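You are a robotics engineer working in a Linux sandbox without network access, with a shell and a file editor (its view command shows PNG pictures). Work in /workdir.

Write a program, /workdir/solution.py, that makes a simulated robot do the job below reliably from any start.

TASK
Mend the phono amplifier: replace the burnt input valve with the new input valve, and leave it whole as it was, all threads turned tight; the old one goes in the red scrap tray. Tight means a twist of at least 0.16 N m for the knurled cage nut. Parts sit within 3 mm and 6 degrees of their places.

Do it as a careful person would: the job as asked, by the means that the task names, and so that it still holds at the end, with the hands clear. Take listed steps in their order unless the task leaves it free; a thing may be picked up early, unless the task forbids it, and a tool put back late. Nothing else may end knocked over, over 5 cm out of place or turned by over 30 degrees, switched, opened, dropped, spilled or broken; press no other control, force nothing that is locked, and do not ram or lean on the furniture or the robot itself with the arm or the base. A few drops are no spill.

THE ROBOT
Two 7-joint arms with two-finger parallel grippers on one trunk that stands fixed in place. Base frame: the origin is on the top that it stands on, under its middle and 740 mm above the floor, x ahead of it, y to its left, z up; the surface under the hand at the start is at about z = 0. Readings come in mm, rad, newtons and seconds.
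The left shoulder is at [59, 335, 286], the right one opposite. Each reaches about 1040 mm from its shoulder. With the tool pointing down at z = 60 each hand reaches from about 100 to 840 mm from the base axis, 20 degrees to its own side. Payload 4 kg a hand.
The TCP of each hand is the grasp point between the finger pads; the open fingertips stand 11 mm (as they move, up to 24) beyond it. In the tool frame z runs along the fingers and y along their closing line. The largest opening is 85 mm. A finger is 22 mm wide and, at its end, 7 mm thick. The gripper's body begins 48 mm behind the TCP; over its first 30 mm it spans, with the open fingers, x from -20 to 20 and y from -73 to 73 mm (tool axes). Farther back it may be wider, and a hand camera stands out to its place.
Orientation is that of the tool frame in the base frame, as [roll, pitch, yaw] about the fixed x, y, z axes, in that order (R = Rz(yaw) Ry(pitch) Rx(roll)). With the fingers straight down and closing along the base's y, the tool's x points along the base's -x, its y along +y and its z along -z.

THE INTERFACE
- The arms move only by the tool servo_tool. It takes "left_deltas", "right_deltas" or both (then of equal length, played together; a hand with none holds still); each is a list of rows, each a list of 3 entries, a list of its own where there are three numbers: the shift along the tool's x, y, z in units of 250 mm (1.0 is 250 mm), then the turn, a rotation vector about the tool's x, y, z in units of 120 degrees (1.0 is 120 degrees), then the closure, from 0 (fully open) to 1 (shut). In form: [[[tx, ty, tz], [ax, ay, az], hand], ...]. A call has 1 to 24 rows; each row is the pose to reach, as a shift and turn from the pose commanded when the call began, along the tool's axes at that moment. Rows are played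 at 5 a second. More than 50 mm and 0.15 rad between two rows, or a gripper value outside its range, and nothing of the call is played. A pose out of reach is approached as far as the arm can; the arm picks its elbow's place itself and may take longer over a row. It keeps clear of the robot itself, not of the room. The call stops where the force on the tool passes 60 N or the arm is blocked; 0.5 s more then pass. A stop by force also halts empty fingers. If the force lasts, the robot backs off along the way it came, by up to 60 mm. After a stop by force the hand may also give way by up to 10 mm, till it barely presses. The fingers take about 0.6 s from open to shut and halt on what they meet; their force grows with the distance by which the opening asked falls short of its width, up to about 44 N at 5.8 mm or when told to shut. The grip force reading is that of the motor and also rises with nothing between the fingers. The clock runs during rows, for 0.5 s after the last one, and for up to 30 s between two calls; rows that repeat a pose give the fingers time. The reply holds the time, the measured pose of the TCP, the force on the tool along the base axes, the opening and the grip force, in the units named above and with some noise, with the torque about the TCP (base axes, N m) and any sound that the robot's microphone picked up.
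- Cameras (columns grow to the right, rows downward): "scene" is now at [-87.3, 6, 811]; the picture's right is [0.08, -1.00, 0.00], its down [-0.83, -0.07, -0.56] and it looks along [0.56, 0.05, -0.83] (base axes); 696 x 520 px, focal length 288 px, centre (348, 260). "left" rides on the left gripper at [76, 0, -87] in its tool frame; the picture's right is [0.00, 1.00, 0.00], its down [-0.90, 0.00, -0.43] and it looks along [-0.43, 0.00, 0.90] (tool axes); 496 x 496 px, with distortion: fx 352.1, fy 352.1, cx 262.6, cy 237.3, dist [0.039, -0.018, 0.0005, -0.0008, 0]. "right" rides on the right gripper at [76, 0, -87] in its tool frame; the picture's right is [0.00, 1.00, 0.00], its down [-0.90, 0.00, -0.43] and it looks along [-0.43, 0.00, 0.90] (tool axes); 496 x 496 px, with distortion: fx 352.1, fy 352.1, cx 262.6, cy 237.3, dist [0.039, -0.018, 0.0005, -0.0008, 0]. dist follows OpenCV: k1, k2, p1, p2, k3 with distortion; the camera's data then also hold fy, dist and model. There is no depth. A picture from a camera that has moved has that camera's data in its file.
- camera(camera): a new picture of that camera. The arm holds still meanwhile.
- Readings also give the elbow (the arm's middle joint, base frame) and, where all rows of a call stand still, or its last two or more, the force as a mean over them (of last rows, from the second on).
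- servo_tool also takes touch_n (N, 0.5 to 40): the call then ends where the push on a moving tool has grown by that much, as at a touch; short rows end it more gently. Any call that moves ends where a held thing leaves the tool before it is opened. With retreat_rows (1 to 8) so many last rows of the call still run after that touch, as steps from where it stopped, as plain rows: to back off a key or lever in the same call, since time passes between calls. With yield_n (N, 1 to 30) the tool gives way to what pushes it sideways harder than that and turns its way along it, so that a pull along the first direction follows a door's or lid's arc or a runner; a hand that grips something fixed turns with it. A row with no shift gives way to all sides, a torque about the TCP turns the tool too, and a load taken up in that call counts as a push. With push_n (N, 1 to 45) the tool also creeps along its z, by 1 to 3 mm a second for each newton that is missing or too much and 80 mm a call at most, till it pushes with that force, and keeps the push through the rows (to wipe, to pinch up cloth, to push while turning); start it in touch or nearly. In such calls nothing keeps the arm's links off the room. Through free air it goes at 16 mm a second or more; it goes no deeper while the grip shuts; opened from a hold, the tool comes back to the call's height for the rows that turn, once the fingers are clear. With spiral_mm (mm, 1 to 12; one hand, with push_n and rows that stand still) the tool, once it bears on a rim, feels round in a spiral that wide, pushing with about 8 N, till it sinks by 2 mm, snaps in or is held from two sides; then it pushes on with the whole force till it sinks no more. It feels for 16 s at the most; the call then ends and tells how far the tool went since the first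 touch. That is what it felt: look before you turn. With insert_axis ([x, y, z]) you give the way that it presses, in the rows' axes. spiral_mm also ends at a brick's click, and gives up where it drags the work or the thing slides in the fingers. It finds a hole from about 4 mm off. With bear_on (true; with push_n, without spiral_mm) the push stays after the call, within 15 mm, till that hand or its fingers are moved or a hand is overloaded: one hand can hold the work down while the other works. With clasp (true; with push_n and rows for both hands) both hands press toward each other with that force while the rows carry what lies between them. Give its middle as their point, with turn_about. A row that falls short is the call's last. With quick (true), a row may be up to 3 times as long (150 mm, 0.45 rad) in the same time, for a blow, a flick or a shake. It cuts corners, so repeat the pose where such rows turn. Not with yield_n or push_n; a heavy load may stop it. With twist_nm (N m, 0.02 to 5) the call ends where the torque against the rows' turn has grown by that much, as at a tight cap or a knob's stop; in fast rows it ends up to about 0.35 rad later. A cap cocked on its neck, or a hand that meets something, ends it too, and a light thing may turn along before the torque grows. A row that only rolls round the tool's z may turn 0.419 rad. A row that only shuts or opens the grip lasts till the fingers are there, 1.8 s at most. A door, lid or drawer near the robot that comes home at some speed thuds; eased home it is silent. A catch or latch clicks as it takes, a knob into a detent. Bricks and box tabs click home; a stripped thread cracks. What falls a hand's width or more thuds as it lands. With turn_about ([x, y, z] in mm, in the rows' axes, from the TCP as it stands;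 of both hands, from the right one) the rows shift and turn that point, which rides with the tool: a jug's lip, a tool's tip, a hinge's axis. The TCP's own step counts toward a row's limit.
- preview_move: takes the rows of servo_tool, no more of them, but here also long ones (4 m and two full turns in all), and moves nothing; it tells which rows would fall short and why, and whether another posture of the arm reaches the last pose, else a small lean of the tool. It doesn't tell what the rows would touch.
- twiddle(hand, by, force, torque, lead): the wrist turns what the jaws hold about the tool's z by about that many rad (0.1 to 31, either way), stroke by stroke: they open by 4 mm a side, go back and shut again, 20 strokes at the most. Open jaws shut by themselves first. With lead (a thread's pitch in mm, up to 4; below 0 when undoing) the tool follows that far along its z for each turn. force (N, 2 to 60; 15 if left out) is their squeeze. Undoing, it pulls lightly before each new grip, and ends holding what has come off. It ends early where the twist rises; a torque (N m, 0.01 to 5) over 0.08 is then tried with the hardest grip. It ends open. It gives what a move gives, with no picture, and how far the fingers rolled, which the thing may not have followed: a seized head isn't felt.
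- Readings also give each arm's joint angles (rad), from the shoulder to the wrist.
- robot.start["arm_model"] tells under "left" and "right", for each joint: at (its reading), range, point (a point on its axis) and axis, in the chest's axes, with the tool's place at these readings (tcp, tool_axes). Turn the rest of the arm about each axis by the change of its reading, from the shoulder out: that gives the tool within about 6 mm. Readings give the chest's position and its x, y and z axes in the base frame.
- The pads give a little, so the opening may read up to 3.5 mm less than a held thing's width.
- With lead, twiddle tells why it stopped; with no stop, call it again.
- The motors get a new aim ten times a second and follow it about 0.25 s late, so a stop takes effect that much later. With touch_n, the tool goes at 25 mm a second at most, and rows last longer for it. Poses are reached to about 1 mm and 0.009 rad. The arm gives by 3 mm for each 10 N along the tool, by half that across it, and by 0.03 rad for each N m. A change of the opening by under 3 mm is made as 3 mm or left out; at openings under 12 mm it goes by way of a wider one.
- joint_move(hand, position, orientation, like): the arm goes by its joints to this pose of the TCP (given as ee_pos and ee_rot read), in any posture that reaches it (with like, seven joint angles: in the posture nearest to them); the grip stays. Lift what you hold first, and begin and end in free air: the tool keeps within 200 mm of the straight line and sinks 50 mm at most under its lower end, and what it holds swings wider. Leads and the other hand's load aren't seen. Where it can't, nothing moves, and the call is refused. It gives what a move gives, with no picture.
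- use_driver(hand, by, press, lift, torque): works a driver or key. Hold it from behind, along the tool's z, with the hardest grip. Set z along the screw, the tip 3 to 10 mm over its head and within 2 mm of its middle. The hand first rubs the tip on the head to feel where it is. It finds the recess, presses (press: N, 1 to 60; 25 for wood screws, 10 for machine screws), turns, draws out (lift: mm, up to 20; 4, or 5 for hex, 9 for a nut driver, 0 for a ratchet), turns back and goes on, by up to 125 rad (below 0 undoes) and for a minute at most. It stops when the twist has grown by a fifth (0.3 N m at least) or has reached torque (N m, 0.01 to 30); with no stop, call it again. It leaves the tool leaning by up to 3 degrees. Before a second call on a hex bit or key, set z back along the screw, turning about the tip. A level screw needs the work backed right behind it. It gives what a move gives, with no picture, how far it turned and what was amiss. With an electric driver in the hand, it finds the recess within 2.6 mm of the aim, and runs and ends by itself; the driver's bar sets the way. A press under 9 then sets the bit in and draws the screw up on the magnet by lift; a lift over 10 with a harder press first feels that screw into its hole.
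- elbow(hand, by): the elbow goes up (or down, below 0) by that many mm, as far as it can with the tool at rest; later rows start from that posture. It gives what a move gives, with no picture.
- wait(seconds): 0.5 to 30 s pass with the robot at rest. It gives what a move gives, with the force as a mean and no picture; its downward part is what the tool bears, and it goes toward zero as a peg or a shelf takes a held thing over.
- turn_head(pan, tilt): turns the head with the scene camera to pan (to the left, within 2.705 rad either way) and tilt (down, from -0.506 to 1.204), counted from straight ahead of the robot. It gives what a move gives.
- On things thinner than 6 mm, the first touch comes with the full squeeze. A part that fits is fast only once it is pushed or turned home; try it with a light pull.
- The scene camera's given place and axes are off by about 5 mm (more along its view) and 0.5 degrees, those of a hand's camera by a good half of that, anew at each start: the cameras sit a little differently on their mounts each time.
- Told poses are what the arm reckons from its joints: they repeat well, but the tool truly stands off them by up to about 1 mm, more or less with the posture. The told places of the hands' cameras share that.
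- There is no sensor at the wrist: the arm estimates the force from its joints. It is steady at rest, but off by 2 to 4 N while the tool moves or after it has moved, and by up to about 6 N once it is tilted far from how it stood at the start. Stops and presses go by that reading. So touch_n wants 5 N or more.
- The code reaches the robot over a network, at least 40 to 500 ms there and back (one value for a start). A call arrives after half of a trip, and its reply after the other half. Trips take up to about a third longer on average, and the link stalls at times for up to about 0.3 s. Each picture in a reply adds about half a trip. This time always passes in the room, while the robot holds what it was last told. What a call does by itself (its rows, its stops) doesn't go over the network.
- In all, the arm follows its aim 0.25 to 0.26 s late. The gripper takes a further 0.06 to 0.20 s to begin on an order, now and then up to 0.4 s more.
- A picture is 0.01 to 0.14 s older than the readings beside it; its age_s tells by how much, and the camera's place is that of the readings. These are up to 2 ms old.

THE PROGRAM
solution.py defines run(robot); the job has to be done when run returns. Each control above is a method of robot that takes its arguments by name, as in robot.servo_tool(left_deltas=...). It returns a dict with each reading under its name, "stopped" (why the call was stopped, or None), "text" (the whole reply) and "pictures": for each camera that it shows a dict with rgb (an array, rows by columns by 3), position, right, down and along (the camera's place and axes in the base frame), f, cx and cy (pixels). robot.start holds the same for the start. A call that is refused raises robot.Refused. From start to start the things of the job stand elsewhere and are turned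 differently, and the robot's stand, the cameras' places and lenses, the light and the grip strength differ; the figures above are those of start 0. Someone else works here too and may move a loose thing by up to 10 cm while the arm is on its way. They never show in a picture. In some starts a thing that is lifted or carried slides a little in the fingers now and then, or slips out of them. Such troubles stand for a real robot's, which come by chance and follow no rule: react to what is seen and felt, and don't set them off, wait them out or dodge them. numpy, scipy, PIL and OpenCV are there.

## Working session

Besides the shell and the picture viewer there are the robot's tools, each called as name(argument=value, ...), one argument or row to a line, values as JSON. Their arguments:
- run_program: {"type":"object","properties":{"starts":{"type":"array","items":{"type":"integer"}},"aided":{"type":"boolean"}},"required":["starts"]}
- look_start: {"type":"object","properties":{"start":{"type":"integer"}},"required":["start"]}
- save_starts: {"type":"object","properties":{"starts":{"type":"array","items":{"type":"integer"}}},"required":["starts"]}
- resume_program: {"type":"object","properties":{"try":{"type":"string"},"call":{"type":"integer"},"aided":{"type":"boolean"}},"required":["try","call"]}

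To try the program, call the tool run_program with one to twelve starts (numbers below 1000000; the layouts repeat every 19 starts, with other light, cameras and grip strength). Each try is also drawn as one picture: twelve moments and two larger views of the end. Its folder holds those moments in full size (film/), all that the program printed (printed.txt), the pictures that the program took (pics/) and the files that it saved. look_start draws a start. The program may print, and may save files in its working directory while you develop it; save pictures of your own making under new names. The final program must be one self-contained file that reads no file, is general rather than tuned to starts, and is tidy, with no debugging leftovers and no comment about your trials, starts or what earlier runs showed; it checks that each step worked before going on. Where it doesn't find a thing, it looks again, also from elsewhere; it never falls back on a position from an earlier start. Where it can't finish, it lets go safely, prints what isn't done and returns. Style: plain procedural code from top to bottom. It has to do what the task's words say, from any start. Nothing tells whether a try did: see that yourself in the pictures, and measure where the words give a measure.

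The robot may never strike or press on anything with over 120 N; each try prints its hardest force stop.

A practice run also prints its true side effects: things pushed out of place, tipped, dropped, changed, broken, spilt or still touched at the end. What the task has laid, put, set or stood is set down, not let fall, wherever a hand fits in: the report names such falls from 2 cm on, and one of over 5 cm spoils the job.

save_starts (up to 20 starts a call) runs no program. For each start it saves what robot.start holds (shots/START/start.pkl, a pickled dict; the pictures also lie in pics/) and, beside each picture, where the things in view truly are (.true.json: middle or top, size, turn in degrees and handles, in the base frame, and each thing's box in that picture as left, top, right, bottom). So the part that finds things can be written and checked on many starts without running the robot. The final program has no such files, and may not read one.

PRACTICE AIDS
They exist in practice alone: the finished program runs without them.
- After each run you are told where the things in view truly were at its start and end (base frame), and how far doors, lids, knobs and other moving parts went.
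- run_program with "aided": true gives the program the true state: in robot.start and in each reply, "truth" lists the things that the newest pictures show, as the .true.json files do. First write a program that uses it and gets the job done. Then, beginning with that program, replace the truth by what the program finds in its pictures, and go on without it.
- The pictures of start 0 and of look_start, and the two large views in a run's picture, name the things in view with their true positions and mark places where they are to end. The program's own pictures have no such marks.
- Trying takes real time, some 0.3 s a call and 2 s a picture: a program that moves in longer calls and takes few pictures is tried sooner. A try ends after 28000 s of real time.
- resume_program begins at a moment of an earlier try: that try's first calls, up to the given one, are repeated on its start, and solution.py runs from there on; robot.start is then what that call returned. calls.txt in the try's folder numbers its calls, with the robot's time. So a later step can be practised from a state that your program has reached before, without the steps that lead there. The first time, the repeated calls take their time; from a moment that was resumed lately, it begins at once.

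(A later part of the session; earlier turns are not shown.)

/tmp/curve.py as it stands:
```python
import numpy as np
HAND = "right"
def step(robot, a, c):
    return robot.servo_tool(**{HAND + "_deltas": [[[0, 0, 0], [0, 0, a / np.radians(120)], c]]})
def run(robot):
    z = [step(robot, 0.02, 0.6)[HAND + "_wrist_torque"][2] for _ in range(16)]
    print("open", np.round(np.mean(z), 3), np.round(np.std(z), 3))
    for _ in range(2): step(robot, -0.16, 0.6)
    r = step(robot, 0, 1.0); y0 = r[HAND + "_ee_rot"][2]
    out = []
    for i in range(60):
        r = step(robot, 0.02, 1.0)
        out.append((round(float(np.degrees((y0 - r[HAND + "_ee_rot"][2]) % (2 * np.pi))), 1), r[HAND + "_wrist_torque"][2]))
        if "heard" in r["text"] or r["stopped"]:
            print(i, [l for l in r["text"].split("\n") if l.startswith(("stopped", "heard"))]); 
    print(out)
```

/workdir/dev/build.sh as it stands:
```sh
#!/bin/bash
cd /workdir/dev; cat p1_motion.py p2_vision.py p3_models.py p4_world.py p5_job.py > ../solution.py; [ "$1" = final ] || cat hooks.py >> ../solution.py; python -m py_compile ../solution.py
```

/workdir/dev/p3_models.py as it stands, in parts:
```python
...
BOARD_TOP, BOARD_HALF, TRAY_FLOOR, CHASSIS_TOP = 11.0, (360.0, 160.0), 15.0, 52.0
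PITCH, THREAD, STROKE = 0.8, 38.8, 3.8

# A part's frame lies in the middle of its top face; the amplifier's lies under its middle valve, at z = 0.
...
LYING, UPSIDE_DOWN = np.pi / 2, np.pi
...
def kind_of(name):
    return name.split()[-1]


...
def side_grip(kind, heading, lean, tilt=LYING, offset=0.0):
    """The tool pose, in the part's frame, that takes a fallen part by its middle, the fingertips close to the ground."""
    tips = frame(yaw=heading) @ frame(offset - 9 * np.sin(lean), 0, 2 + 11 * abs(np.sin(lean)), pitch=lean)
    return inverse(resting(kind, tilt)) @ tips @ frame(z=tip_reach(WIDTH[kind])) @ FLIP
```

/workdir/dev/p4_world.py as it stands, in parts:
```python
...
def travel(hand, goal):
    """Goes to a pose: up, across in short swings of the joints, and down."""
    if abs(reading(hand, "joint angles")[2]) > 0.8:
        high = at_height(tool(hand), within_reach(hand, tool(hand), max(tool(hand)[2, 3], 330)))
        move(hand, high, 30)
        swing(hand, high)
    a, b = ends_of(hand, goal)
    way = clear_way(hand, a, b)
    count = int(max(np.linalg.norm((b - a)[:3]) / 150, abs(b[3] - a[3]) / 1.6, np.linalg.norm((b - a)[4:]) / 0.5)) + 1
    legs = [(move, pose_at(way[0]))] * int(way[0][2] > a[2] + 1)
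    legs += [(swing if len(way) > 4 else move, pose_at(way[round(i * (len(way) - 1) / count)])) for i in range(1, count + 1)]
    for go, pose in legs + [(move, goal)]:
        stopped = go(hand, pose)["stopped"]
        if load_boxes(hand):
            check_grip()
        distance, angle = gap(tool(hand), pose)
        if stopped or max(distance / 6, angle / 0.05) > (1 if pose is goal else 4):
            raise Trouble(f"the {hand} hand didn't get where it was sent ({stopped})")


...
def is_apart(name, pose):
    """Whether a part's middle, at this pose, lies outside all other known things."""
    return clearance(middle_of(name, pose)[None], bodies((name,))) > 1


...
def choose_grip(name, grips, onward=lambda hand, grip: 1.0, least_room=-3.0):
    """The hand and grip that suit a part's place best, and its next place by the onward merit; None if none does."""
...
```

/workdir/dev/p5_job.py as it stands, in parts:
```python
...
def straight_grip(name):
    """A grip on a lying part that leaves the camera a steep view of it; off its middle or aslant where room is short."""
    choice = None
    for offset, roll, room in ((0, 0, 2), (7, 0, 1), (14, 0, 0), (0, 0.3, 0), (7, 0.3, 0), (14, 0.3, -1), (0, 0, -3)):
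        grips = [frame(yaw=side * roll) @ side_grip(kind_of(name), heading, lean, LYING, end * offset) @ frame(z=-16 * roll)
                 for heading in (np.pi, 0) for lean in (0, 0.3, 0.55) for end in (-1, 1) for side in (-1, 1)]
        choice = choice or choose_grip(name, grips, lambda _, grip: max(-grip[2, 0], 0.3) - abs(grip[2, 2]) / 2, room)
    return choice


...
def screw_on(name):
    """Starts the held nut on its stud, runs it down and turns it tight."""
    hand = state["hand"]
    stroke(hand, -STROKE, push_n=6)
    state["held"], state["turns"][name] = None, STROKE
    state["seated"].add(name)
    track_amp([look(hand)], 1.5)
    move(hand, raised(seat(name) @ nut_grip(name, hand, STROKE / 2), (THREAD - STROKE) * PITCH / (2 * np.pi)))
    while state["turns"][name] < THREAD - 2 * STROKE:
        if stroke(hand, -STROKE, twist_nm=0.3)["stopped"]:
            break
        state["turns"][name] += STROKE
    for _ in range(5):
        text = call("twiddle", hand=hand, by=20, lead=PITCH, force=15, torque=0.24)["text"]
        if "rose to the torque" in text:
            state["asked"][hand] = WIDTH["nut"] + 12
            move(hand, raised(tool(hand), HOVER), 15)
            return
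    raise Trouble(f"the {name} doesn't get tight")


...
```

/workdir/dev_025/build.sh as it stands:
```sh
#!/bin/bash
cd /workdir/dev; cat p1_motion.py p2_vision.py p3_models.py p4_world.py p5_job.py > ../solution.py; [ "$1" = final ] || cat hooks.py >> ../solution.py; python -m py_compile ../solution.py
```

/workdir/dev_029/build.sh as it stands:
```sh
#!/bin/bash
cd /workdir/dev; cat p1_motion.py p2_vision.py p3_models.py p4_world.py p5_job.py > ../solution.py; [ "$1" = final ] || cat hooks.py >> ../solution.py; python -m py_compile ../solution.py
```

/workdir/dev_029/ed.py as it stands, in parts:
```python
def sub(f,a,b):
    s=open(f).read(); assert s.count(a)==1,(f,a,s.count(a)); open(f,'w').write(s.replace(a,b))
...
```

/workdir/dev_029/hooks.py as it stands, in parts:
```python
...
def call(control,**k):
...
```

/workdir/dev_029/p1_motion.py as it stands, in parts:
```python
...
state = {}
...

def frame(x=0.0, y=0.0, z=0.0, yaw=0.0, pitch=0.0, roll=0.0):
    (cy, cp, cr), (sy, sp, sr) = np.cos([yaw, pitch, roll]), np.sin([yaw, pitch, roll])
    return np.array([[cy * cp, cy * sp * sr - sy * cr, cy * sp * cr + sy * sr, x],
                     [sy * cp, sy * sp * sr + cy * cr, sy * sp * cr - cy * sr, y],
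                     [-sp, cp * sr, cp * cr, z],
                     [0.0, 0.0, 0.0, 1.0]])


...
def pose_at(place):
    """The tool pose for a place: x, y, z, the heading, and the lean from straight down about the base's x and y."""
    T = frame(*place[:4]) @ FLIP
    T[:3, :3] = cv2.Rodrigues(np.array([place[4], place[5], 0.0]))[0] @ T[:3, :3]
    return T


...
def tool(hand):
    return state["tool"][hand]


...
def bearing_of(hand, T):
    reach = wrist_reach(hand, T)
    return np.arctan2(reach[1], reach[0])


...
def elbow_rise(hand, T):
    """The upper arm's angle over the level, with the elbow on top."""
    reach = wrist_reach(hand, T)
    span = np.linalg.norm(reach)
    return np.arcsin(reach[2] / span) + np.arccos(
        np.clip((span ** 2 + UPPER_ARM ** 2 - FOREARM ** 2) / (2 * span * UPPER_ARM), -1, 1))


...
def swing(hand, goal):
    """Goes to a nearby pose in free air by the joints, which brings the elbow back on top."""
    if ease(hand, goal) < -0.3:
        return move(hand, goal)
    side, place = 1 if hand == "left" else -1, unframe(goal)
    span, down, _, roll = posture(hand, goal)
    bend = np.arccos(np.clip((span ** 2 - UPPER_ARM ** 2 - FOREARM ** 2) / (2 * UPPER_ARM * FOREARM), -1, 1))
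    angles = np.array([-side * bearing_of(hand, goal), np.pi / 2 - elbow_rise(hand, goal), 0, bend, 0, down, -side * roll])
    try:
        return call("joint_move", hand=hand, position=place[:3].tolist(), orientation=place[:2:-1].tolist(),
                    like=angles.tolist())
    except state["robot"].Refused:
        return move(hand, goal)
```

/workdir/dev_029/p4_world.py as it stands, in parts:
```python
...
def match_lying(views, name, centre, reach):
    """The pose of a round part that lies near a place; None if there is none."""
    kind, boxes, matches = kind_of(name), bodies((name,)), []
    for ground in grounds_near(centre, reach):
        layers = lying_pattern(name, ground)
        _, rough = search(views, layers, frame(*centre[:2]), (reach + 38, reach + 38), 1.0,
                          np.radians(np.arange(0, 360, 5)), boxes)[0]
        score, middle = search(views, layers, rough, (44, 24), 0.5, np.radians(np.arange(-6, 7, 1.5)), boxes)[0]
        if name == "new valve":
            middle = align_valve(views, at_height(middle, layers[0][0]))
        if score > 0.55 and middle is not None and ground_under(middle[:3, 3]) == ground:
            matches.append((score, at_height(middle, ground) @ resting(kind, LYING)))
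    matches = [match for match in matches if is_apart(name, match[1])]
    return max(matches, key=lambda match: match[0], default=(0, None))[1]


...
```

resume_program(
  try="032_start70",
  call=435,
)

```text
start 70: the program ran to its end; ended at 1157 s after 5 calls; force stops 0; side effects: none; picture: runs/037_start70/film.png
truly, at the start (base frame, mm): phono amplifier chassis middle [381.0, -66.0, 74.0], turned 112.0 degrees; valve retainer bar middle [401.0, -58.0, 119.0], turned 112.0 degrees; valve cage middle [401.0, -58.0, 93.0], turned 112.0 degrees; output valve middle [401.0, -58.0, 87.0], turned 112.0 degrees; output valve middle [383.0, -11.0, 87.0], turned 112.0 degrees; new input valve middle [236.0, 103.0, 21.0], turned -4.0 degrees; valve shield middle [420.0, -104.0, 85.0], turned 112.0 degrees; knurled cage nut middle [434.0, -139.0, 134.0], turned 112.0 degrees; knurled cage nut middle [369.0, 24.0, 134.0], turned 112.0 degrees; burnt input valve middle [420.0, -104.0, 81.0], turned 112.0 degrees; red scrap tray top [166.0, 180.0, 15.0], turned 135.0 degrees; phono amplifier leaflet middle [185.0, -215.0, 133.0], turned 137.0 degrees; beige work board middle [361.0, 7.0, 10.0], turned 135.0 degrees; scrap tray middle [166.0, 180.0, 25.0], turned 135.0 degrees
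truly, at the end (base frame, mm): phono amplifier chassis middle [380.0, -66.0, 74.0], turned 112.0 degrees; valve retainer bar middle [401.0, -57.0, 119.0], turned 112.0 degrees; valve cage middle [400.0, -57.0, 93.0], turned 112.0 degrees; output valve middle [400.0, -57.0, 87.0], turned 112.0 degrees; output valve middle [382.0, -11.0, 87.0], turned 112.0 degrees; new input valve middle [419.0, -104.0, 81.0], turned 175.0 degrees; valve shield middle [419.0, -104.0, 85.0], turned 113.0 degrees; knurled cage nut middle [433.0, -139.0, 134.0], turned -126.0 degrees; knurled cage nut middle [367.0, 24.0, 134.0], turned -130.0 degrees; burnt input valve middle [154.0, 182.0, 25.0], turned 93.0 degrees; red scrap tray top [166.0, 180.0, 15.0], turned 135.0 degrees; beige work board middle [361.0, 7.0, 10.0], turned 135.0 degrees; phono amplifier leaflet middle [185.0, -215.0, 133.0], turned 137.0 degrees; band t-shirt middle [537.0, -534.0, 39.0], its own corners (two of the hem, then the upper outer ends) [[511.0, -597.0, 1.0], [513.0, -528.0, 1.0], [618.0, -475.0, 1.0], [580.0, -549.0, 1.0]], the middle of its top edge [564.0, -535.0, 73.0], 15% lying open; scrap tray middle [166.0, 180.0, 25.0], turned 135.0 degrees
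0.36 ['fingers rolled: 0.192', 'strokes: 2', 'stopped: the twist at the wrist rose to the torque asked for'] [433.2, -139.2, 153.7] [0.05, -0.1, 0.0]
0.5 ['fingers rolled: 0.017', 'strokes: 2', 'stopped: the twist at the wrist rose to the torque asked for'] [433.3, -139.2, 153.6] [-0.03, -0.21, -0.03]
0.7 ['fingers rolled: 2.007', 'strokes: 2'] [433.2, -139.3, 153.0] [-0.01, 0.1, 0.03]
1.0 ['fingers rolled: 2.007', 'strokes: 2'] [433.2, -139.2, 153.3] [0.04, -0.32, -0.08]
1.5 ['fingers rolled: 2.007', 'strokes: 2'] [434.4, -139.5, 153.4] [-0.1, -0.16, 0.05]
```

```bash
cd /workdir; sed -e 's/HAND = "right"/HAND = "left"/' -e 's/range(60)/range(26)/' -e 's/^def run(robot):/def run(robot):\n    step(robot, 0, 0.6)/' /tmp/curve.py > solution.py; head -8 solution.py
```

```text
import numpy as np
HAND = "left"
def step(robot, a, c):
    return robot.servo_tool(**{HAND + "_deltas": [[[0, 0, 0], [0, 0, a / np.radians(120)], c]]})
def run(robot):
    step(robot, 0, 0.6)
    z = [step(robot, 0.02, 0.6)[HAND + "_wrist_torque"][2] for _ in range(16)]
    print("open", np.round(np.mean(z), 3), np.round(np.std(z), 3))
```

resume_program(
  try="032_start70",
  call=146,
)

```text
start 70: the program ran to its end; ended at 305 s after 46 calls; force stops 0; side effects: ph nut0 is still touched; picture: runs/038_start70/film.png
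truly, at the start (base frame, mm): phono amplifier chassis middle [381.0, -66.0, 74.0], turned 112.0 degrees; valve retainer bar middle [401.0, -58.0, 119.0], turned 112.0 degrees; valve cage middle [401.0, -58.0, 93.0], turned 112.0 degrees; output valve middle [401.0, -58.0, 87.0], turned 112.0 degrees; output valve middle [383.0, -11.0, 87.0], turned 112.0 degrees; new input valve middle [236.0, 103.0, 21.0], turned -4.0 degrees; valve shield middle [420.0, -104.0, 85.0], turned 112.0 degrees; knurled cage nut middle [434.0, -139.0, 134.0], turned 112.0 degrees; knurled cage nut middle [369.0, 24.0, 134.0], turned 112.0 degrees; burnt input valve middle [420.0, -104.0, 81.0], turned 112.0 degrees; red scrap tray top [166.0, 180.0, 15.0], turned 135.0 degrees; phono amplifier leaflet middle [185.0, -215.0, 133.0], turned 137.0 degrees; beige work board middle [361.0, 7.0, 10.0], turned 135.0 degrees; scrap tray middle [166.0, 180.0, 25.0], turned 135.0 degrees
truly, at the end (base frame, mm): phono amplifier chassis middle [381.0, -66.0, 74.0], turned 112.0 degrees; valve retainer bar middle [401.0, -58.0, 119.0], turned 112.0 degrees; valve cage middle [401.0, -58.0, 93.0], turned 112.0 degrees; output valve middle [401.0, -58.0, 87.0], turned 112.0 degrees; output valve middle [383.0, -11.0, 87.0], turned 112.0 degrees; new input valve middle [367.0, 180.0, 37.0], turned -117.0 degrees; valve shield middle [420.0, -104.0, 85.0], turned 112.0 degrees; knurled cage nut middle [434.0, -139.0, 134.0], turned 103.0 degrees; knurled cage nut middle [369.0, 24.0, 134.0], turned 112.0 degrees; red scrap tray top [166.0, 180.0, 15.0], turned 135.0 degrees; beige work board middle [361.0, 7.0, 10.0], turned 135.0 degrees; phono amplifier leaflet middle [185.0, -215.0, 133.0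], turned 137.0 degrees; band t-shirt middle [537.0, -534.0, 39.0], its own corners (two of the hem, then the upper outer ends) [[511.0, -597.0, 1.0], [513.0, -528.0, 1.0], [618.0, -475.0, 1.0], [580.0, -549.0, 1.0]], the middle of its top edge [564.0, -535.0, 73.0], 15% lying open; scrap tray middle [166.0, 180.0, 25.0], turned 135.0 degrees
open -0.083 0.069
[(0.8, 0.15), (2.1, 0.13), (3.4, 0.11), (4.3, -0.07), (5.9, 0.11), (6.8, 0.05), (7.8, -0.1), (9.1, -0.17), (10.4, -0.15), (11.5, -0.32), (12.7, -0.25), (13.9, -0.25), (15.2, -0.23), (16.6, -0.29), (17.5, -0.27), (18.6, -0.09), (19.5, -0.11), (20.4, -0.1), (21.7, 0.14), (22.8, 0.16), (24.0, 0.15), (25.0, 0.14), (26.2, 0.15), (27.2, 0.25), (28.4, 0.19), (29.5, 0.24)]
```

```bash
cd /workdir; cat > solution.py <<'EOF'
def run(robot):
    for by, T in ((0.5, 0.34), (-0.8, 0.13), (-0.8, 0.16), (-0.8, 0.19), (-0.8, 0.22)):
        r = robot.twiddle(hand="right", by=by, force=15, torque=T, lead=0.8 if by > 0 else -0.8)
        print(by, T, [l for l in r["text"].split("\n") if l.startswith(("fingers", "strokes", "stopped", "heard"))], r["clock"])
EOF
awk 'length>120 {print FILENAME": "FNR": "$0}' dev/p[1-5]_*.py
```

```text
dev/p1_motion.py: 211:     angles = np.array([-side * bearing_of(hand, goal), np.pi / 2 - elbow_rise(hand, goal), 0, bend, 0, down, -side * roll])
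dev/p3_models.py: 143:     """The tool pose, in the part's frame, that takes a fallen part by its middle, the fingertips close to the ground."""
dev/p4_world.py: 67:     legs += [(swing if len(way) > 4 else move, pose_at(way[round(i * (len(way) - 1) / count)])) for i in range(1, count + 1)]
dev/p4_world.py: 251:     if np.linalg.norm(targets[0] - tool(state["hand"])[:3, 3]) > np.linalg.norm(targets[-1] - tool(state["hand"])[:3, 3]):
dev/p4_world.py: 335:     """The pose that fits a part's edges best, from several guesses of which the first is favoured; None if none fits."""
dev/p4_world.py: 362:     _, pose = max([match for match in matches if is_apart(name, match[1])], key=lambda match: match[0], default=(0, None))
dev/p4_world.py: 385:     """The pose of a part that sits on its seat, perhaps too high, leaning or caught on the studs; None if it doesn't."""
dev/p5_job.py: 117:     """A grip on a lying part that leaves the camera a steep view of it; off its middle or aslant where room is short."""
dev/p5_job.py: 120:         grips = [frame(yaw=side * roll) @ side_grip(kind_of(name), heading, lean, LYING, end * offset) @ frame(z=-16 * roll)
dev/p5_job.py: 140:         choice = choice or choose_grip(name, [side_grip(kind, heading, side * lean, tilt, side * offset) for side in (-1, 1)
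```

resume_program(
  try="032_start70",
  call=435,
)

```text
start 70: the program ran to its end; ended at 1145 s after 5 calls; force stops 0; side effects: none; picture: runs/039_start70/film.png
truly, at the start (base frame, mm): phono amplifier chassis middle [381.0, -66.0, 74.0], turned 112.0 degrees; valve retainer bar middle [401.0, -58.0, 119.0], turned 112.0 degrees; valve cage middle [401.0, -58.0, 93.0], turned 112.0 degrees; output valve middle [401.0, -58.0, 87.0], turned 112.0 degrees; output valve middle [383.0, -11.0, 87.0], turned 112.0 degrees; new input valve middle [236.0, 103.0, 21.0], turned -4.0 degrees; valve shield middle [420.0, -104.0, 85.0], turned 112.0 degrees; knurled cage nut middle [434.0, -139.0, 134.0], turned 112.0 degrees; knurled cage nut middle [369.0, 24.0, 134.0], turned 112.0 degrees; burnt input valve middle [420.0, -104.0, 81.0], turned 112.0 degrees; red scrap tray top [166.0, 180.0, 15.0], turned 135.0 degrees; phono amplifier leaflet middle [185.0, -215.0, 133.0], turned 137.0 degrees; beige work board middle [361.0, 7.0, 10.0], turned 135.0 degrees; scrap tray middle [166.0, 180.0, 25.0], turned 135.0 degrees
truly, at the end (base frame, mm): phono amplifier chassis middle [380.0, -66.0, 74.0], turned 112.0 degrees; valve retainer bar middle [401.0, -57.0, 119.0], turned 112.0 degrees; valve cage middle [400.0, -57.0, 93.0], turned 112.0 degrees; output valve middle [400.0, -57.0, 87.0], turned 112.0 degrees; output valve middle [382.0, -11.0, 87.0], turned 112.0 degrees; valve shield middle [419.0, -104.0, 85.0], turned 113.0 degrees; knurled cage nut middle [433.0, -139.0, 134.0], turned -107.0 degrees; knurled cage nut middle [367.0, 24.0, 134.0], turned -130.0 degrees; burnt input valve middle [154.0, 182.0,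 25.0], turned 93.0 degrees; red scrap tray top [166.0, 180.0, 15.0], turned 135.0 degrees; beige work board middle [361.0, 7.0, 10.0], turned 135.0 degrees; phono amplifier leaflet middle [185.0, -215.0, 133.0], turned 137.0 degrees; band t-shirt middle [537.0, -534.0, 39.0], its own corners (two of the hem, then the upper outer ends) [[511.0, -597.0, 1.0], [513.0, -528.0, 1.0], [618.0, -475.0, 1.0], [580.0, -549.0, 1.0]], the middle of its top edge [564.0, -535.0, 73.0], 15% lying open; scrap tray middle [166.0, 180.0, 25.0], turned 135.0 degrees
0.5 0.34 ['fingers rolled: 0.175', 'strokes: 2', 'stopped: the twist at the wrist rose to the torque asked for'] 1098.2
-0.8 0.13 ['fingers rolled: -0.017', 'strokes: 2', 'stopped: the twist at the wrist rose to the torque asked for'] 1110.0
-0.8 0.16 ['fingers rolled: -0.017', 'strokes: 2', 'stopped: the twist at the wrist rose to the torque asked for'] 1121.6
-0.8 0.19 ['fingers rolled: -0.017', 'strokes: 2', 'stopped: the twist at the wrist rose to the torque asked for'] 1133.0
-0.8 0.22 ['fingers rolled: -0.035', 'strokes: 2', 'stopped: the twist at the wrist rose to the torque asked for'] 1144.6
```

```bash
cd /workdir/dev; cp -r /workdir/dev /workdir/dev_032; cat ed.py; cat > /tmp/e.py <<'EOF'
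from ed import *
sub(J, '''        text = call("twiddle", hand=hand, by=20, lead=PITCH, force=15, torque=0.24)["text"]
        if "rose to the torque" in text:
''', '''        if "rose to the torque" in call("twiddle", hand=hand, by=20, lead=PITCH, force=15, torque=TIGHT)["text"]:
            call("twiddle", hand=hand, by=0.5, lead=PITCH, force=15, torque=LAST_NIP)
''')
sub(D, 'PITCH, THREAD, STROKE = 0.8, 38.8, 3.8\n', '''# A nut's thread: its pitch in mm, its length and one stroke of the wrist in rad, and the twists on it in N m.
PITCH, THREAD, STROKE, TIGHT, LAST_NIP = 0.8, 38.8, 3.8, 0.24, 0.34
''')
sub(M, '''    angles = np.array([-side * bearing_of(hand, goal), np.pi / 2 - elbow_rise(hand, goal), 0, bend, 0, down, -side * roll])
''', '''    angles = [-side * bearing_of(hand, goal), np.pi / 2 - elbow_rise(hand, goal), 0, bend, 0, down, -side * roll]
''')
sub(M, 'like=angles.tolist())', 'like=[float(angle) for angle in angles])')
sub(D, 'by its middle, the fingertips close to the ground."""', 'by its middle, the fingertips near the ground."""')
sub(W, '''    legs = [(move, pose_at(way[0]))] * int(way[0][2] > a[2] + 1)
    legs += [(swing if len(way) > 4 else move, pose_at(way[round(i * (len(way) - 1) / count)])) for i in range(1, count + 1)]
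''', '''    stops = [pose_at(way[round(i * (len(way) - 1) / count)]) for i in range(1, count + 1)]
    legs = [(move, pose_at(way[0]))] * int(way[0][2] > a[2] + 1)
    legs += [(swing if len(way) > 4 else move, stop) for stop in stops]
''')
sub(W, '''    if np.linalg.norm(targets[0] - tool(state["hand"])[:3, 3]) > np.linalg.norm(targets[-1] - tool(state["hand"])[:3, 3]):
''', '''    here = tool(state["hand"])[:3, 3]
    if np.linalg.norm(targets[0] - here) > np.linalg.norm(targets[-1] - here):
''')
sub(W, '''"""The pose that fits a part's edges best, from several guesses of which the first is favoured; None if none fits."""''',
       '''"""The pose that fits a part's edges best, from guesses of which the first is favoured; None if none fits."""''')
sub(W, '''    _, pose = max([match for match in matches if is_apart(name, match[1])], key=lambda match: match[0], default=(0, None))
''', '''    matches = [match for match in matches if is_apart(name, match[1])]
    _, pose = max(matches, key=lambda match: match[0], default=(0, None))
''')
sub(W, '''"""The pose of a part that sits on its seat, perhaps too high, leaning or caught on the studs; None if it doesn't."""''',
       '''"""The pose of a part on its seat, perhaps too high, leaning or caught on the studs; None if it isn't there."""''')
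sub(J, '''"""A grip on a lying part that leaves the camera a steep view of it; off its middle or aslant where room is short."""''',
       '''"""A grip on a lying part that leaves the camera a steep view; off its middle or aslant where room is short."""''')
sub(J, '''    choice = None
    for offset, roll, room in ((0, 0, 2), (7, 0, 1), (14, 0, 0), (0, 0.3, 0), (7, 0.3, 0), (14, 0.3, -1), (0, 0, -3)):
        grips = [frame(yaw=side * roll) @ side_grip(kind_of(name), heading, lean, LYING, end * offset) @ frame(z=-16 * roll)
''', '''    kind, choice = kind_of(name), None
    for offset, roll, room in ((0, 0, 2), (7, 0, 1), (14, 0, 0), (0, 0.3, 0), (7, 0.3, 0), (14, 0.3, -1), (0, 0, -3)):
        grips = [frame(yaw=side * roll) @ side_grip(kind, heading, lean, LYING, end * offset) @ frame(z=-16 * roll)
''')
sub(J, '''        choice = choice or choose_grip(name, [side_grip(kind, heading, side * lean, tilt, side * offset) for side in (-1, 1)
                                              for heading in np.arange(24) * np.pi / 12], least_room=room)
''', '''        grips = [side_grip(kind, heading, side * lean, tilt, side * offset)
                 for side in (-1, 1) for heading in np.arange(24) * np.pi / 12]
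        choice = choice or choose_grip(name, grips, least_room=room)
''')
EOF
PYTHONPATH=. python /tmp/e.py; awk 'length>120 {print FILENAME": "FNR": "$0}' p[1-5]_*.py; for f in p[1-5]_*.py; do echo "$f: head=[$(head -c 40 $f | head -1)] tail=$(tail -c 12 $f | xxd -p)"; done
```

```text
def sub(f,a,b):
    s=open(f).read(); assert s.count(a)==1,(f,a,s.count(a)); open(f,'w').write(s.replace(a,b))
def cut(f,a,b,new):
    s=open(f).read(); assert s.count(a)==1,(f,a,s.count(a)); i=s.index(a); j=s.index(b,i) if b else len(s); open(f,'w').write(s[:i]+new+s[j:])
import re
def fn(f,name,new):
    s=open(f).read(); m=re.search(r'^def %s\(.*?(?=^def |\Z)'%name,s,re.S|re.M); assert m,name
    open(f,'w').write(s[:m.start()]+(new.strip('\n')+'\n\n\n' if new else '')+s[m.end():])
M,V,D,W,J='p1_motion.py','p2_vision.py','p3_models.py','p4_world.py','p5_job.py'
p1_motion.py: head=[import cv2] tail=
p2_vision.py: head=[def box(T, x, y, z):] tail=
p3_models.py: head=[CAMERA_MOUNT = frame(76.4, 0.0, -87.0, n] tail=
p4_world.py: head=[HOVER = 55.0] tail=
p5_job.py: head=[def descend(hand, goal, beyond=0.0):] tail=bash: xxd: command not found
bash: xxd: command not found
bash: xxd: command not found
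bash: xxd: command not found
bash: xxd: command not found
```

```bash
cd /workdir/dev; cat > /tmp/e.py <<'EOF'
from ed import *
heads = {
 M: None,
 V: "# Shapes and pictures\n\n",
 D: "# The parts: their sizes, seats, outlines and grips\n\n",
 W: "# The bench: finding things on it and planning where the hands go\n\n",
 J: "# The job\n\n"}
for f, h in heads.items():
    s = open(f).read().strip("\n") + "\n"
    if h and not s.startswith(h): s = h + s
    open(f, "w").write(s + ("\n\n" if f != J else ""))
s = open(M).read()
doc = '''"""Replaces the burnt input valve of a phono amplifier.

The two cage nuts, the cage, the retainer bar and the shield come off and are put down on the work board. The burnt
valve goes into the scrap tray, the new one into its socket, and the parts go back on in reverse order. Every place is
measured in the cameras' pictures. Lengths are in mm and angles in rad; a pose is a 4 x 4 matrix in the base frame.
"""
'''
if not s.startswith('"""'): s = doc + s
s = s.replace('\n\ndef frame(x=0.0', '\n\n# Poses and moves\n\ndef frame(x=0.0', 1)
open(M, "w").write(s)
EOF
PYTHONPATH=. python /tmp/e.py; ./build.sh final; cd ..; head -32 solution.py; grep -n -B3 -A3 "^# Shapes\|^# The parts\|^# The bench\|^# The job" solution.py; tail -3 solution.py; wc solution.py
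python - <<'EOF'
import ast,re
src=open('/workdir/solution.py').read(); t=ast.parse(src)
names=[n.name for n in t.body if isinstance(n,ast.FunctionDef)]
for n in t.body:
    if isinstance(n,ast.Assign):
        for x in ast.walk(n.targets[0]):
            if isinstance(x,ast.Name): names.append(x.id)
used={}
for x in ast.walk(t):
    if isinstance(x,ast.Name) and isinstance(x.ctx,ast.Load): used[x.id]=used.get(x.id,0)+1
print('unused:',[n for n in names if n not in used]); print('dups',[n for n in set(names) if names.count(n)>1])
import builtins
for f in t.body:
    if isinstance(f,ast.FunctionDef):
        st={x.id for x in ast.walk(f) if isinstance(x,ast.Name) and isinstance(x.ctx,ast.Store)}|{a.arg for x in ast.walk(f) if isinstance(x,ast.arguments) for a in x.args+([x.kwarg] if x.kwarg else [])}|{x.name for x in ast.walk(f) if isinstance(x,(ast.FunctionDef,ast.ExceptHandler))}
        ld={x.id for x in ast.walk(f) if isinstance(x,ast.Name) and isinstance(x.ctx,ast.Load)}
        und=ld-st-set(names)-set(dir(builtins))-{'np','cv2','ndimage','Rotation','Trouble'}
        un=st-ld-{'_',f.name}
        if und or un: print(f.name,'undefined',und,'unused',un)
print(max(map(len,src.split('\n'))), 'open(' in src, len(re.findall('print',src)))
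EOF
grep -n "#" solution.py
```

```text
"""Replaces the burnt input valve of a phono amplifier.

The two cage nuts, the cage, the retainer bar and the shield come off and are put down on the work board. The burnt
valve goes into the scrap tray, the new one into its socket, and the parts go back on in reverse order. Every place is
measured in the cameras' pictures. Lengths are in mm and angles in rad; a pose is a 4 x 4 matrix in the base frame.
"""
import cv2
import numpy as np
from scipy import ndimage
from scipy.spatial.transform import Rotation

HANDS = ("left", "right")
SHOULDER = {"left": np.array([59.0, 335.0, 286.0]), "right": np.array([59.0, -335.0, 286.0])}
UPPER_ARM, FOREARM, WRIST_TO_TCP = 421.0, 314.0, 309.0
FULL_WIDTH = 85.3
FLIP = np.diag([-1.0, 1.0, -1.0, 1.0])
EYE = np.eye(4)
state = {}


class Trouble(Exception):
    """A step went wrong in a way that a fresh look and another attempt may mend."""


# Poses and moves

def frame(x=0.0, y=0.0, z=0.0, yaw=0.0, pitch=0.0, roll=0.0):
    (cy, cp, cr), (sy, sp, sr) = np.cos([yaw, pitch, roll]), np.sin([yaw, pitch, roll])
    return np.array([[cy * cp, cy * sp * sr - sy * cr, cy * sp * cr + sy * sr, x],
                     [sy * cp, sy * sp * sr + cy * cr, sy * sp * cr - cy * sr, y],
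                     [-sp, cp * sr, cp * cr, z],
                     [0.0, 0.0, 0.0, 1.0]])
224-        return move(hand, goal)
225-
226-
227:# Shapes and pictures
228-
229-def box(T, x, y, z):
230-    """A block with these ranges along the axes of T: its middle's pose and its half sizes."""
--
490-                                               yaw=yaws[turn[i, j]])) for i, j in peaks]
491-
492-
493:# The parts: their sizes, seats, outlines and grips
494-
495-CAMERA_MOUNT = frame(76.4, 0.0, -87.0, np.pi / 2, 0.0, -0.4444)
496-BOARD_TOP, BOARD_HALF, TRAY_FLOOR, CHASSIS_TOP = 11.0, (360.0, 160.0), 15.0, 52.0
--
640-    return inverse(resting(kind, tilt)) @ tips @ frame(z=tip_reach(WIDTH[kind])) @ FLIP
641-
642-
643:# The bench: finding things on it and planning where the hands go
644-
645-HOVER = 55.0
646-MAP_CELL = 2.0
--
1274-                choose_spot(name, *choice, resting(name), [choice])
1275-
1276-
1277:# The job
1278-
1279-def descend(hand, goal, beyond=0.0):
1280-    """Goes down to a pose, slowly at the end, until it touches; returns how far above the pose it ended."""
            state["attempt"] += 1
    let_go()
    print("Not done: " + ", ".join(f"{verb} the {name}" for verb, _, name in steps) if steps else "The job is done.")
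 1752 11140 84225 solution.py
unused: ['run']
dups []
swing undefined set() unused {None}
pick_from_above undefined set() unused {'grip', 'hand'}
120 True 3
25:# Poses and moves
227:# Shapes and pictures
493:# The parts: their sizes, seats, outlines and grips
497:# A nut's thread: its pitch in mm, its length and one stroke of the wrist in rad, and the twists on it in N m.
500:# A part's frame lies in the middle of its top face; the amplifier's lies under its middle valve, at z = 0.
510:# Heights over the seat: those from which a part and its seat are looked at, and the greatest at which it may bear.
513:# The tilts at which a part may be let go on the board; a nut settles on its foot or on its rim from them.
532:# In the board's frame: the ground, sunk by a fingertip's leeway, and the room that is left to the things around it.
542:# Patterns to search for: layers of (height, colour, patches), each patch a weight with its x and y ranges.
643:# The bench: finding things on it and planning where the hands go
647:# The share of its edges that shows a part to be there; a nut's bright sides mirror the ground and show fewer.
960:        # The dome's end is grey and full of cross lines, while the pins make stripes along the axis.
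1165:    # A valve held aslant shows too few edges for more than a small correction.
1231:    # A valve lies only till it is stood up, so it may use room that is kept for the other parts.
1277:# The job
```

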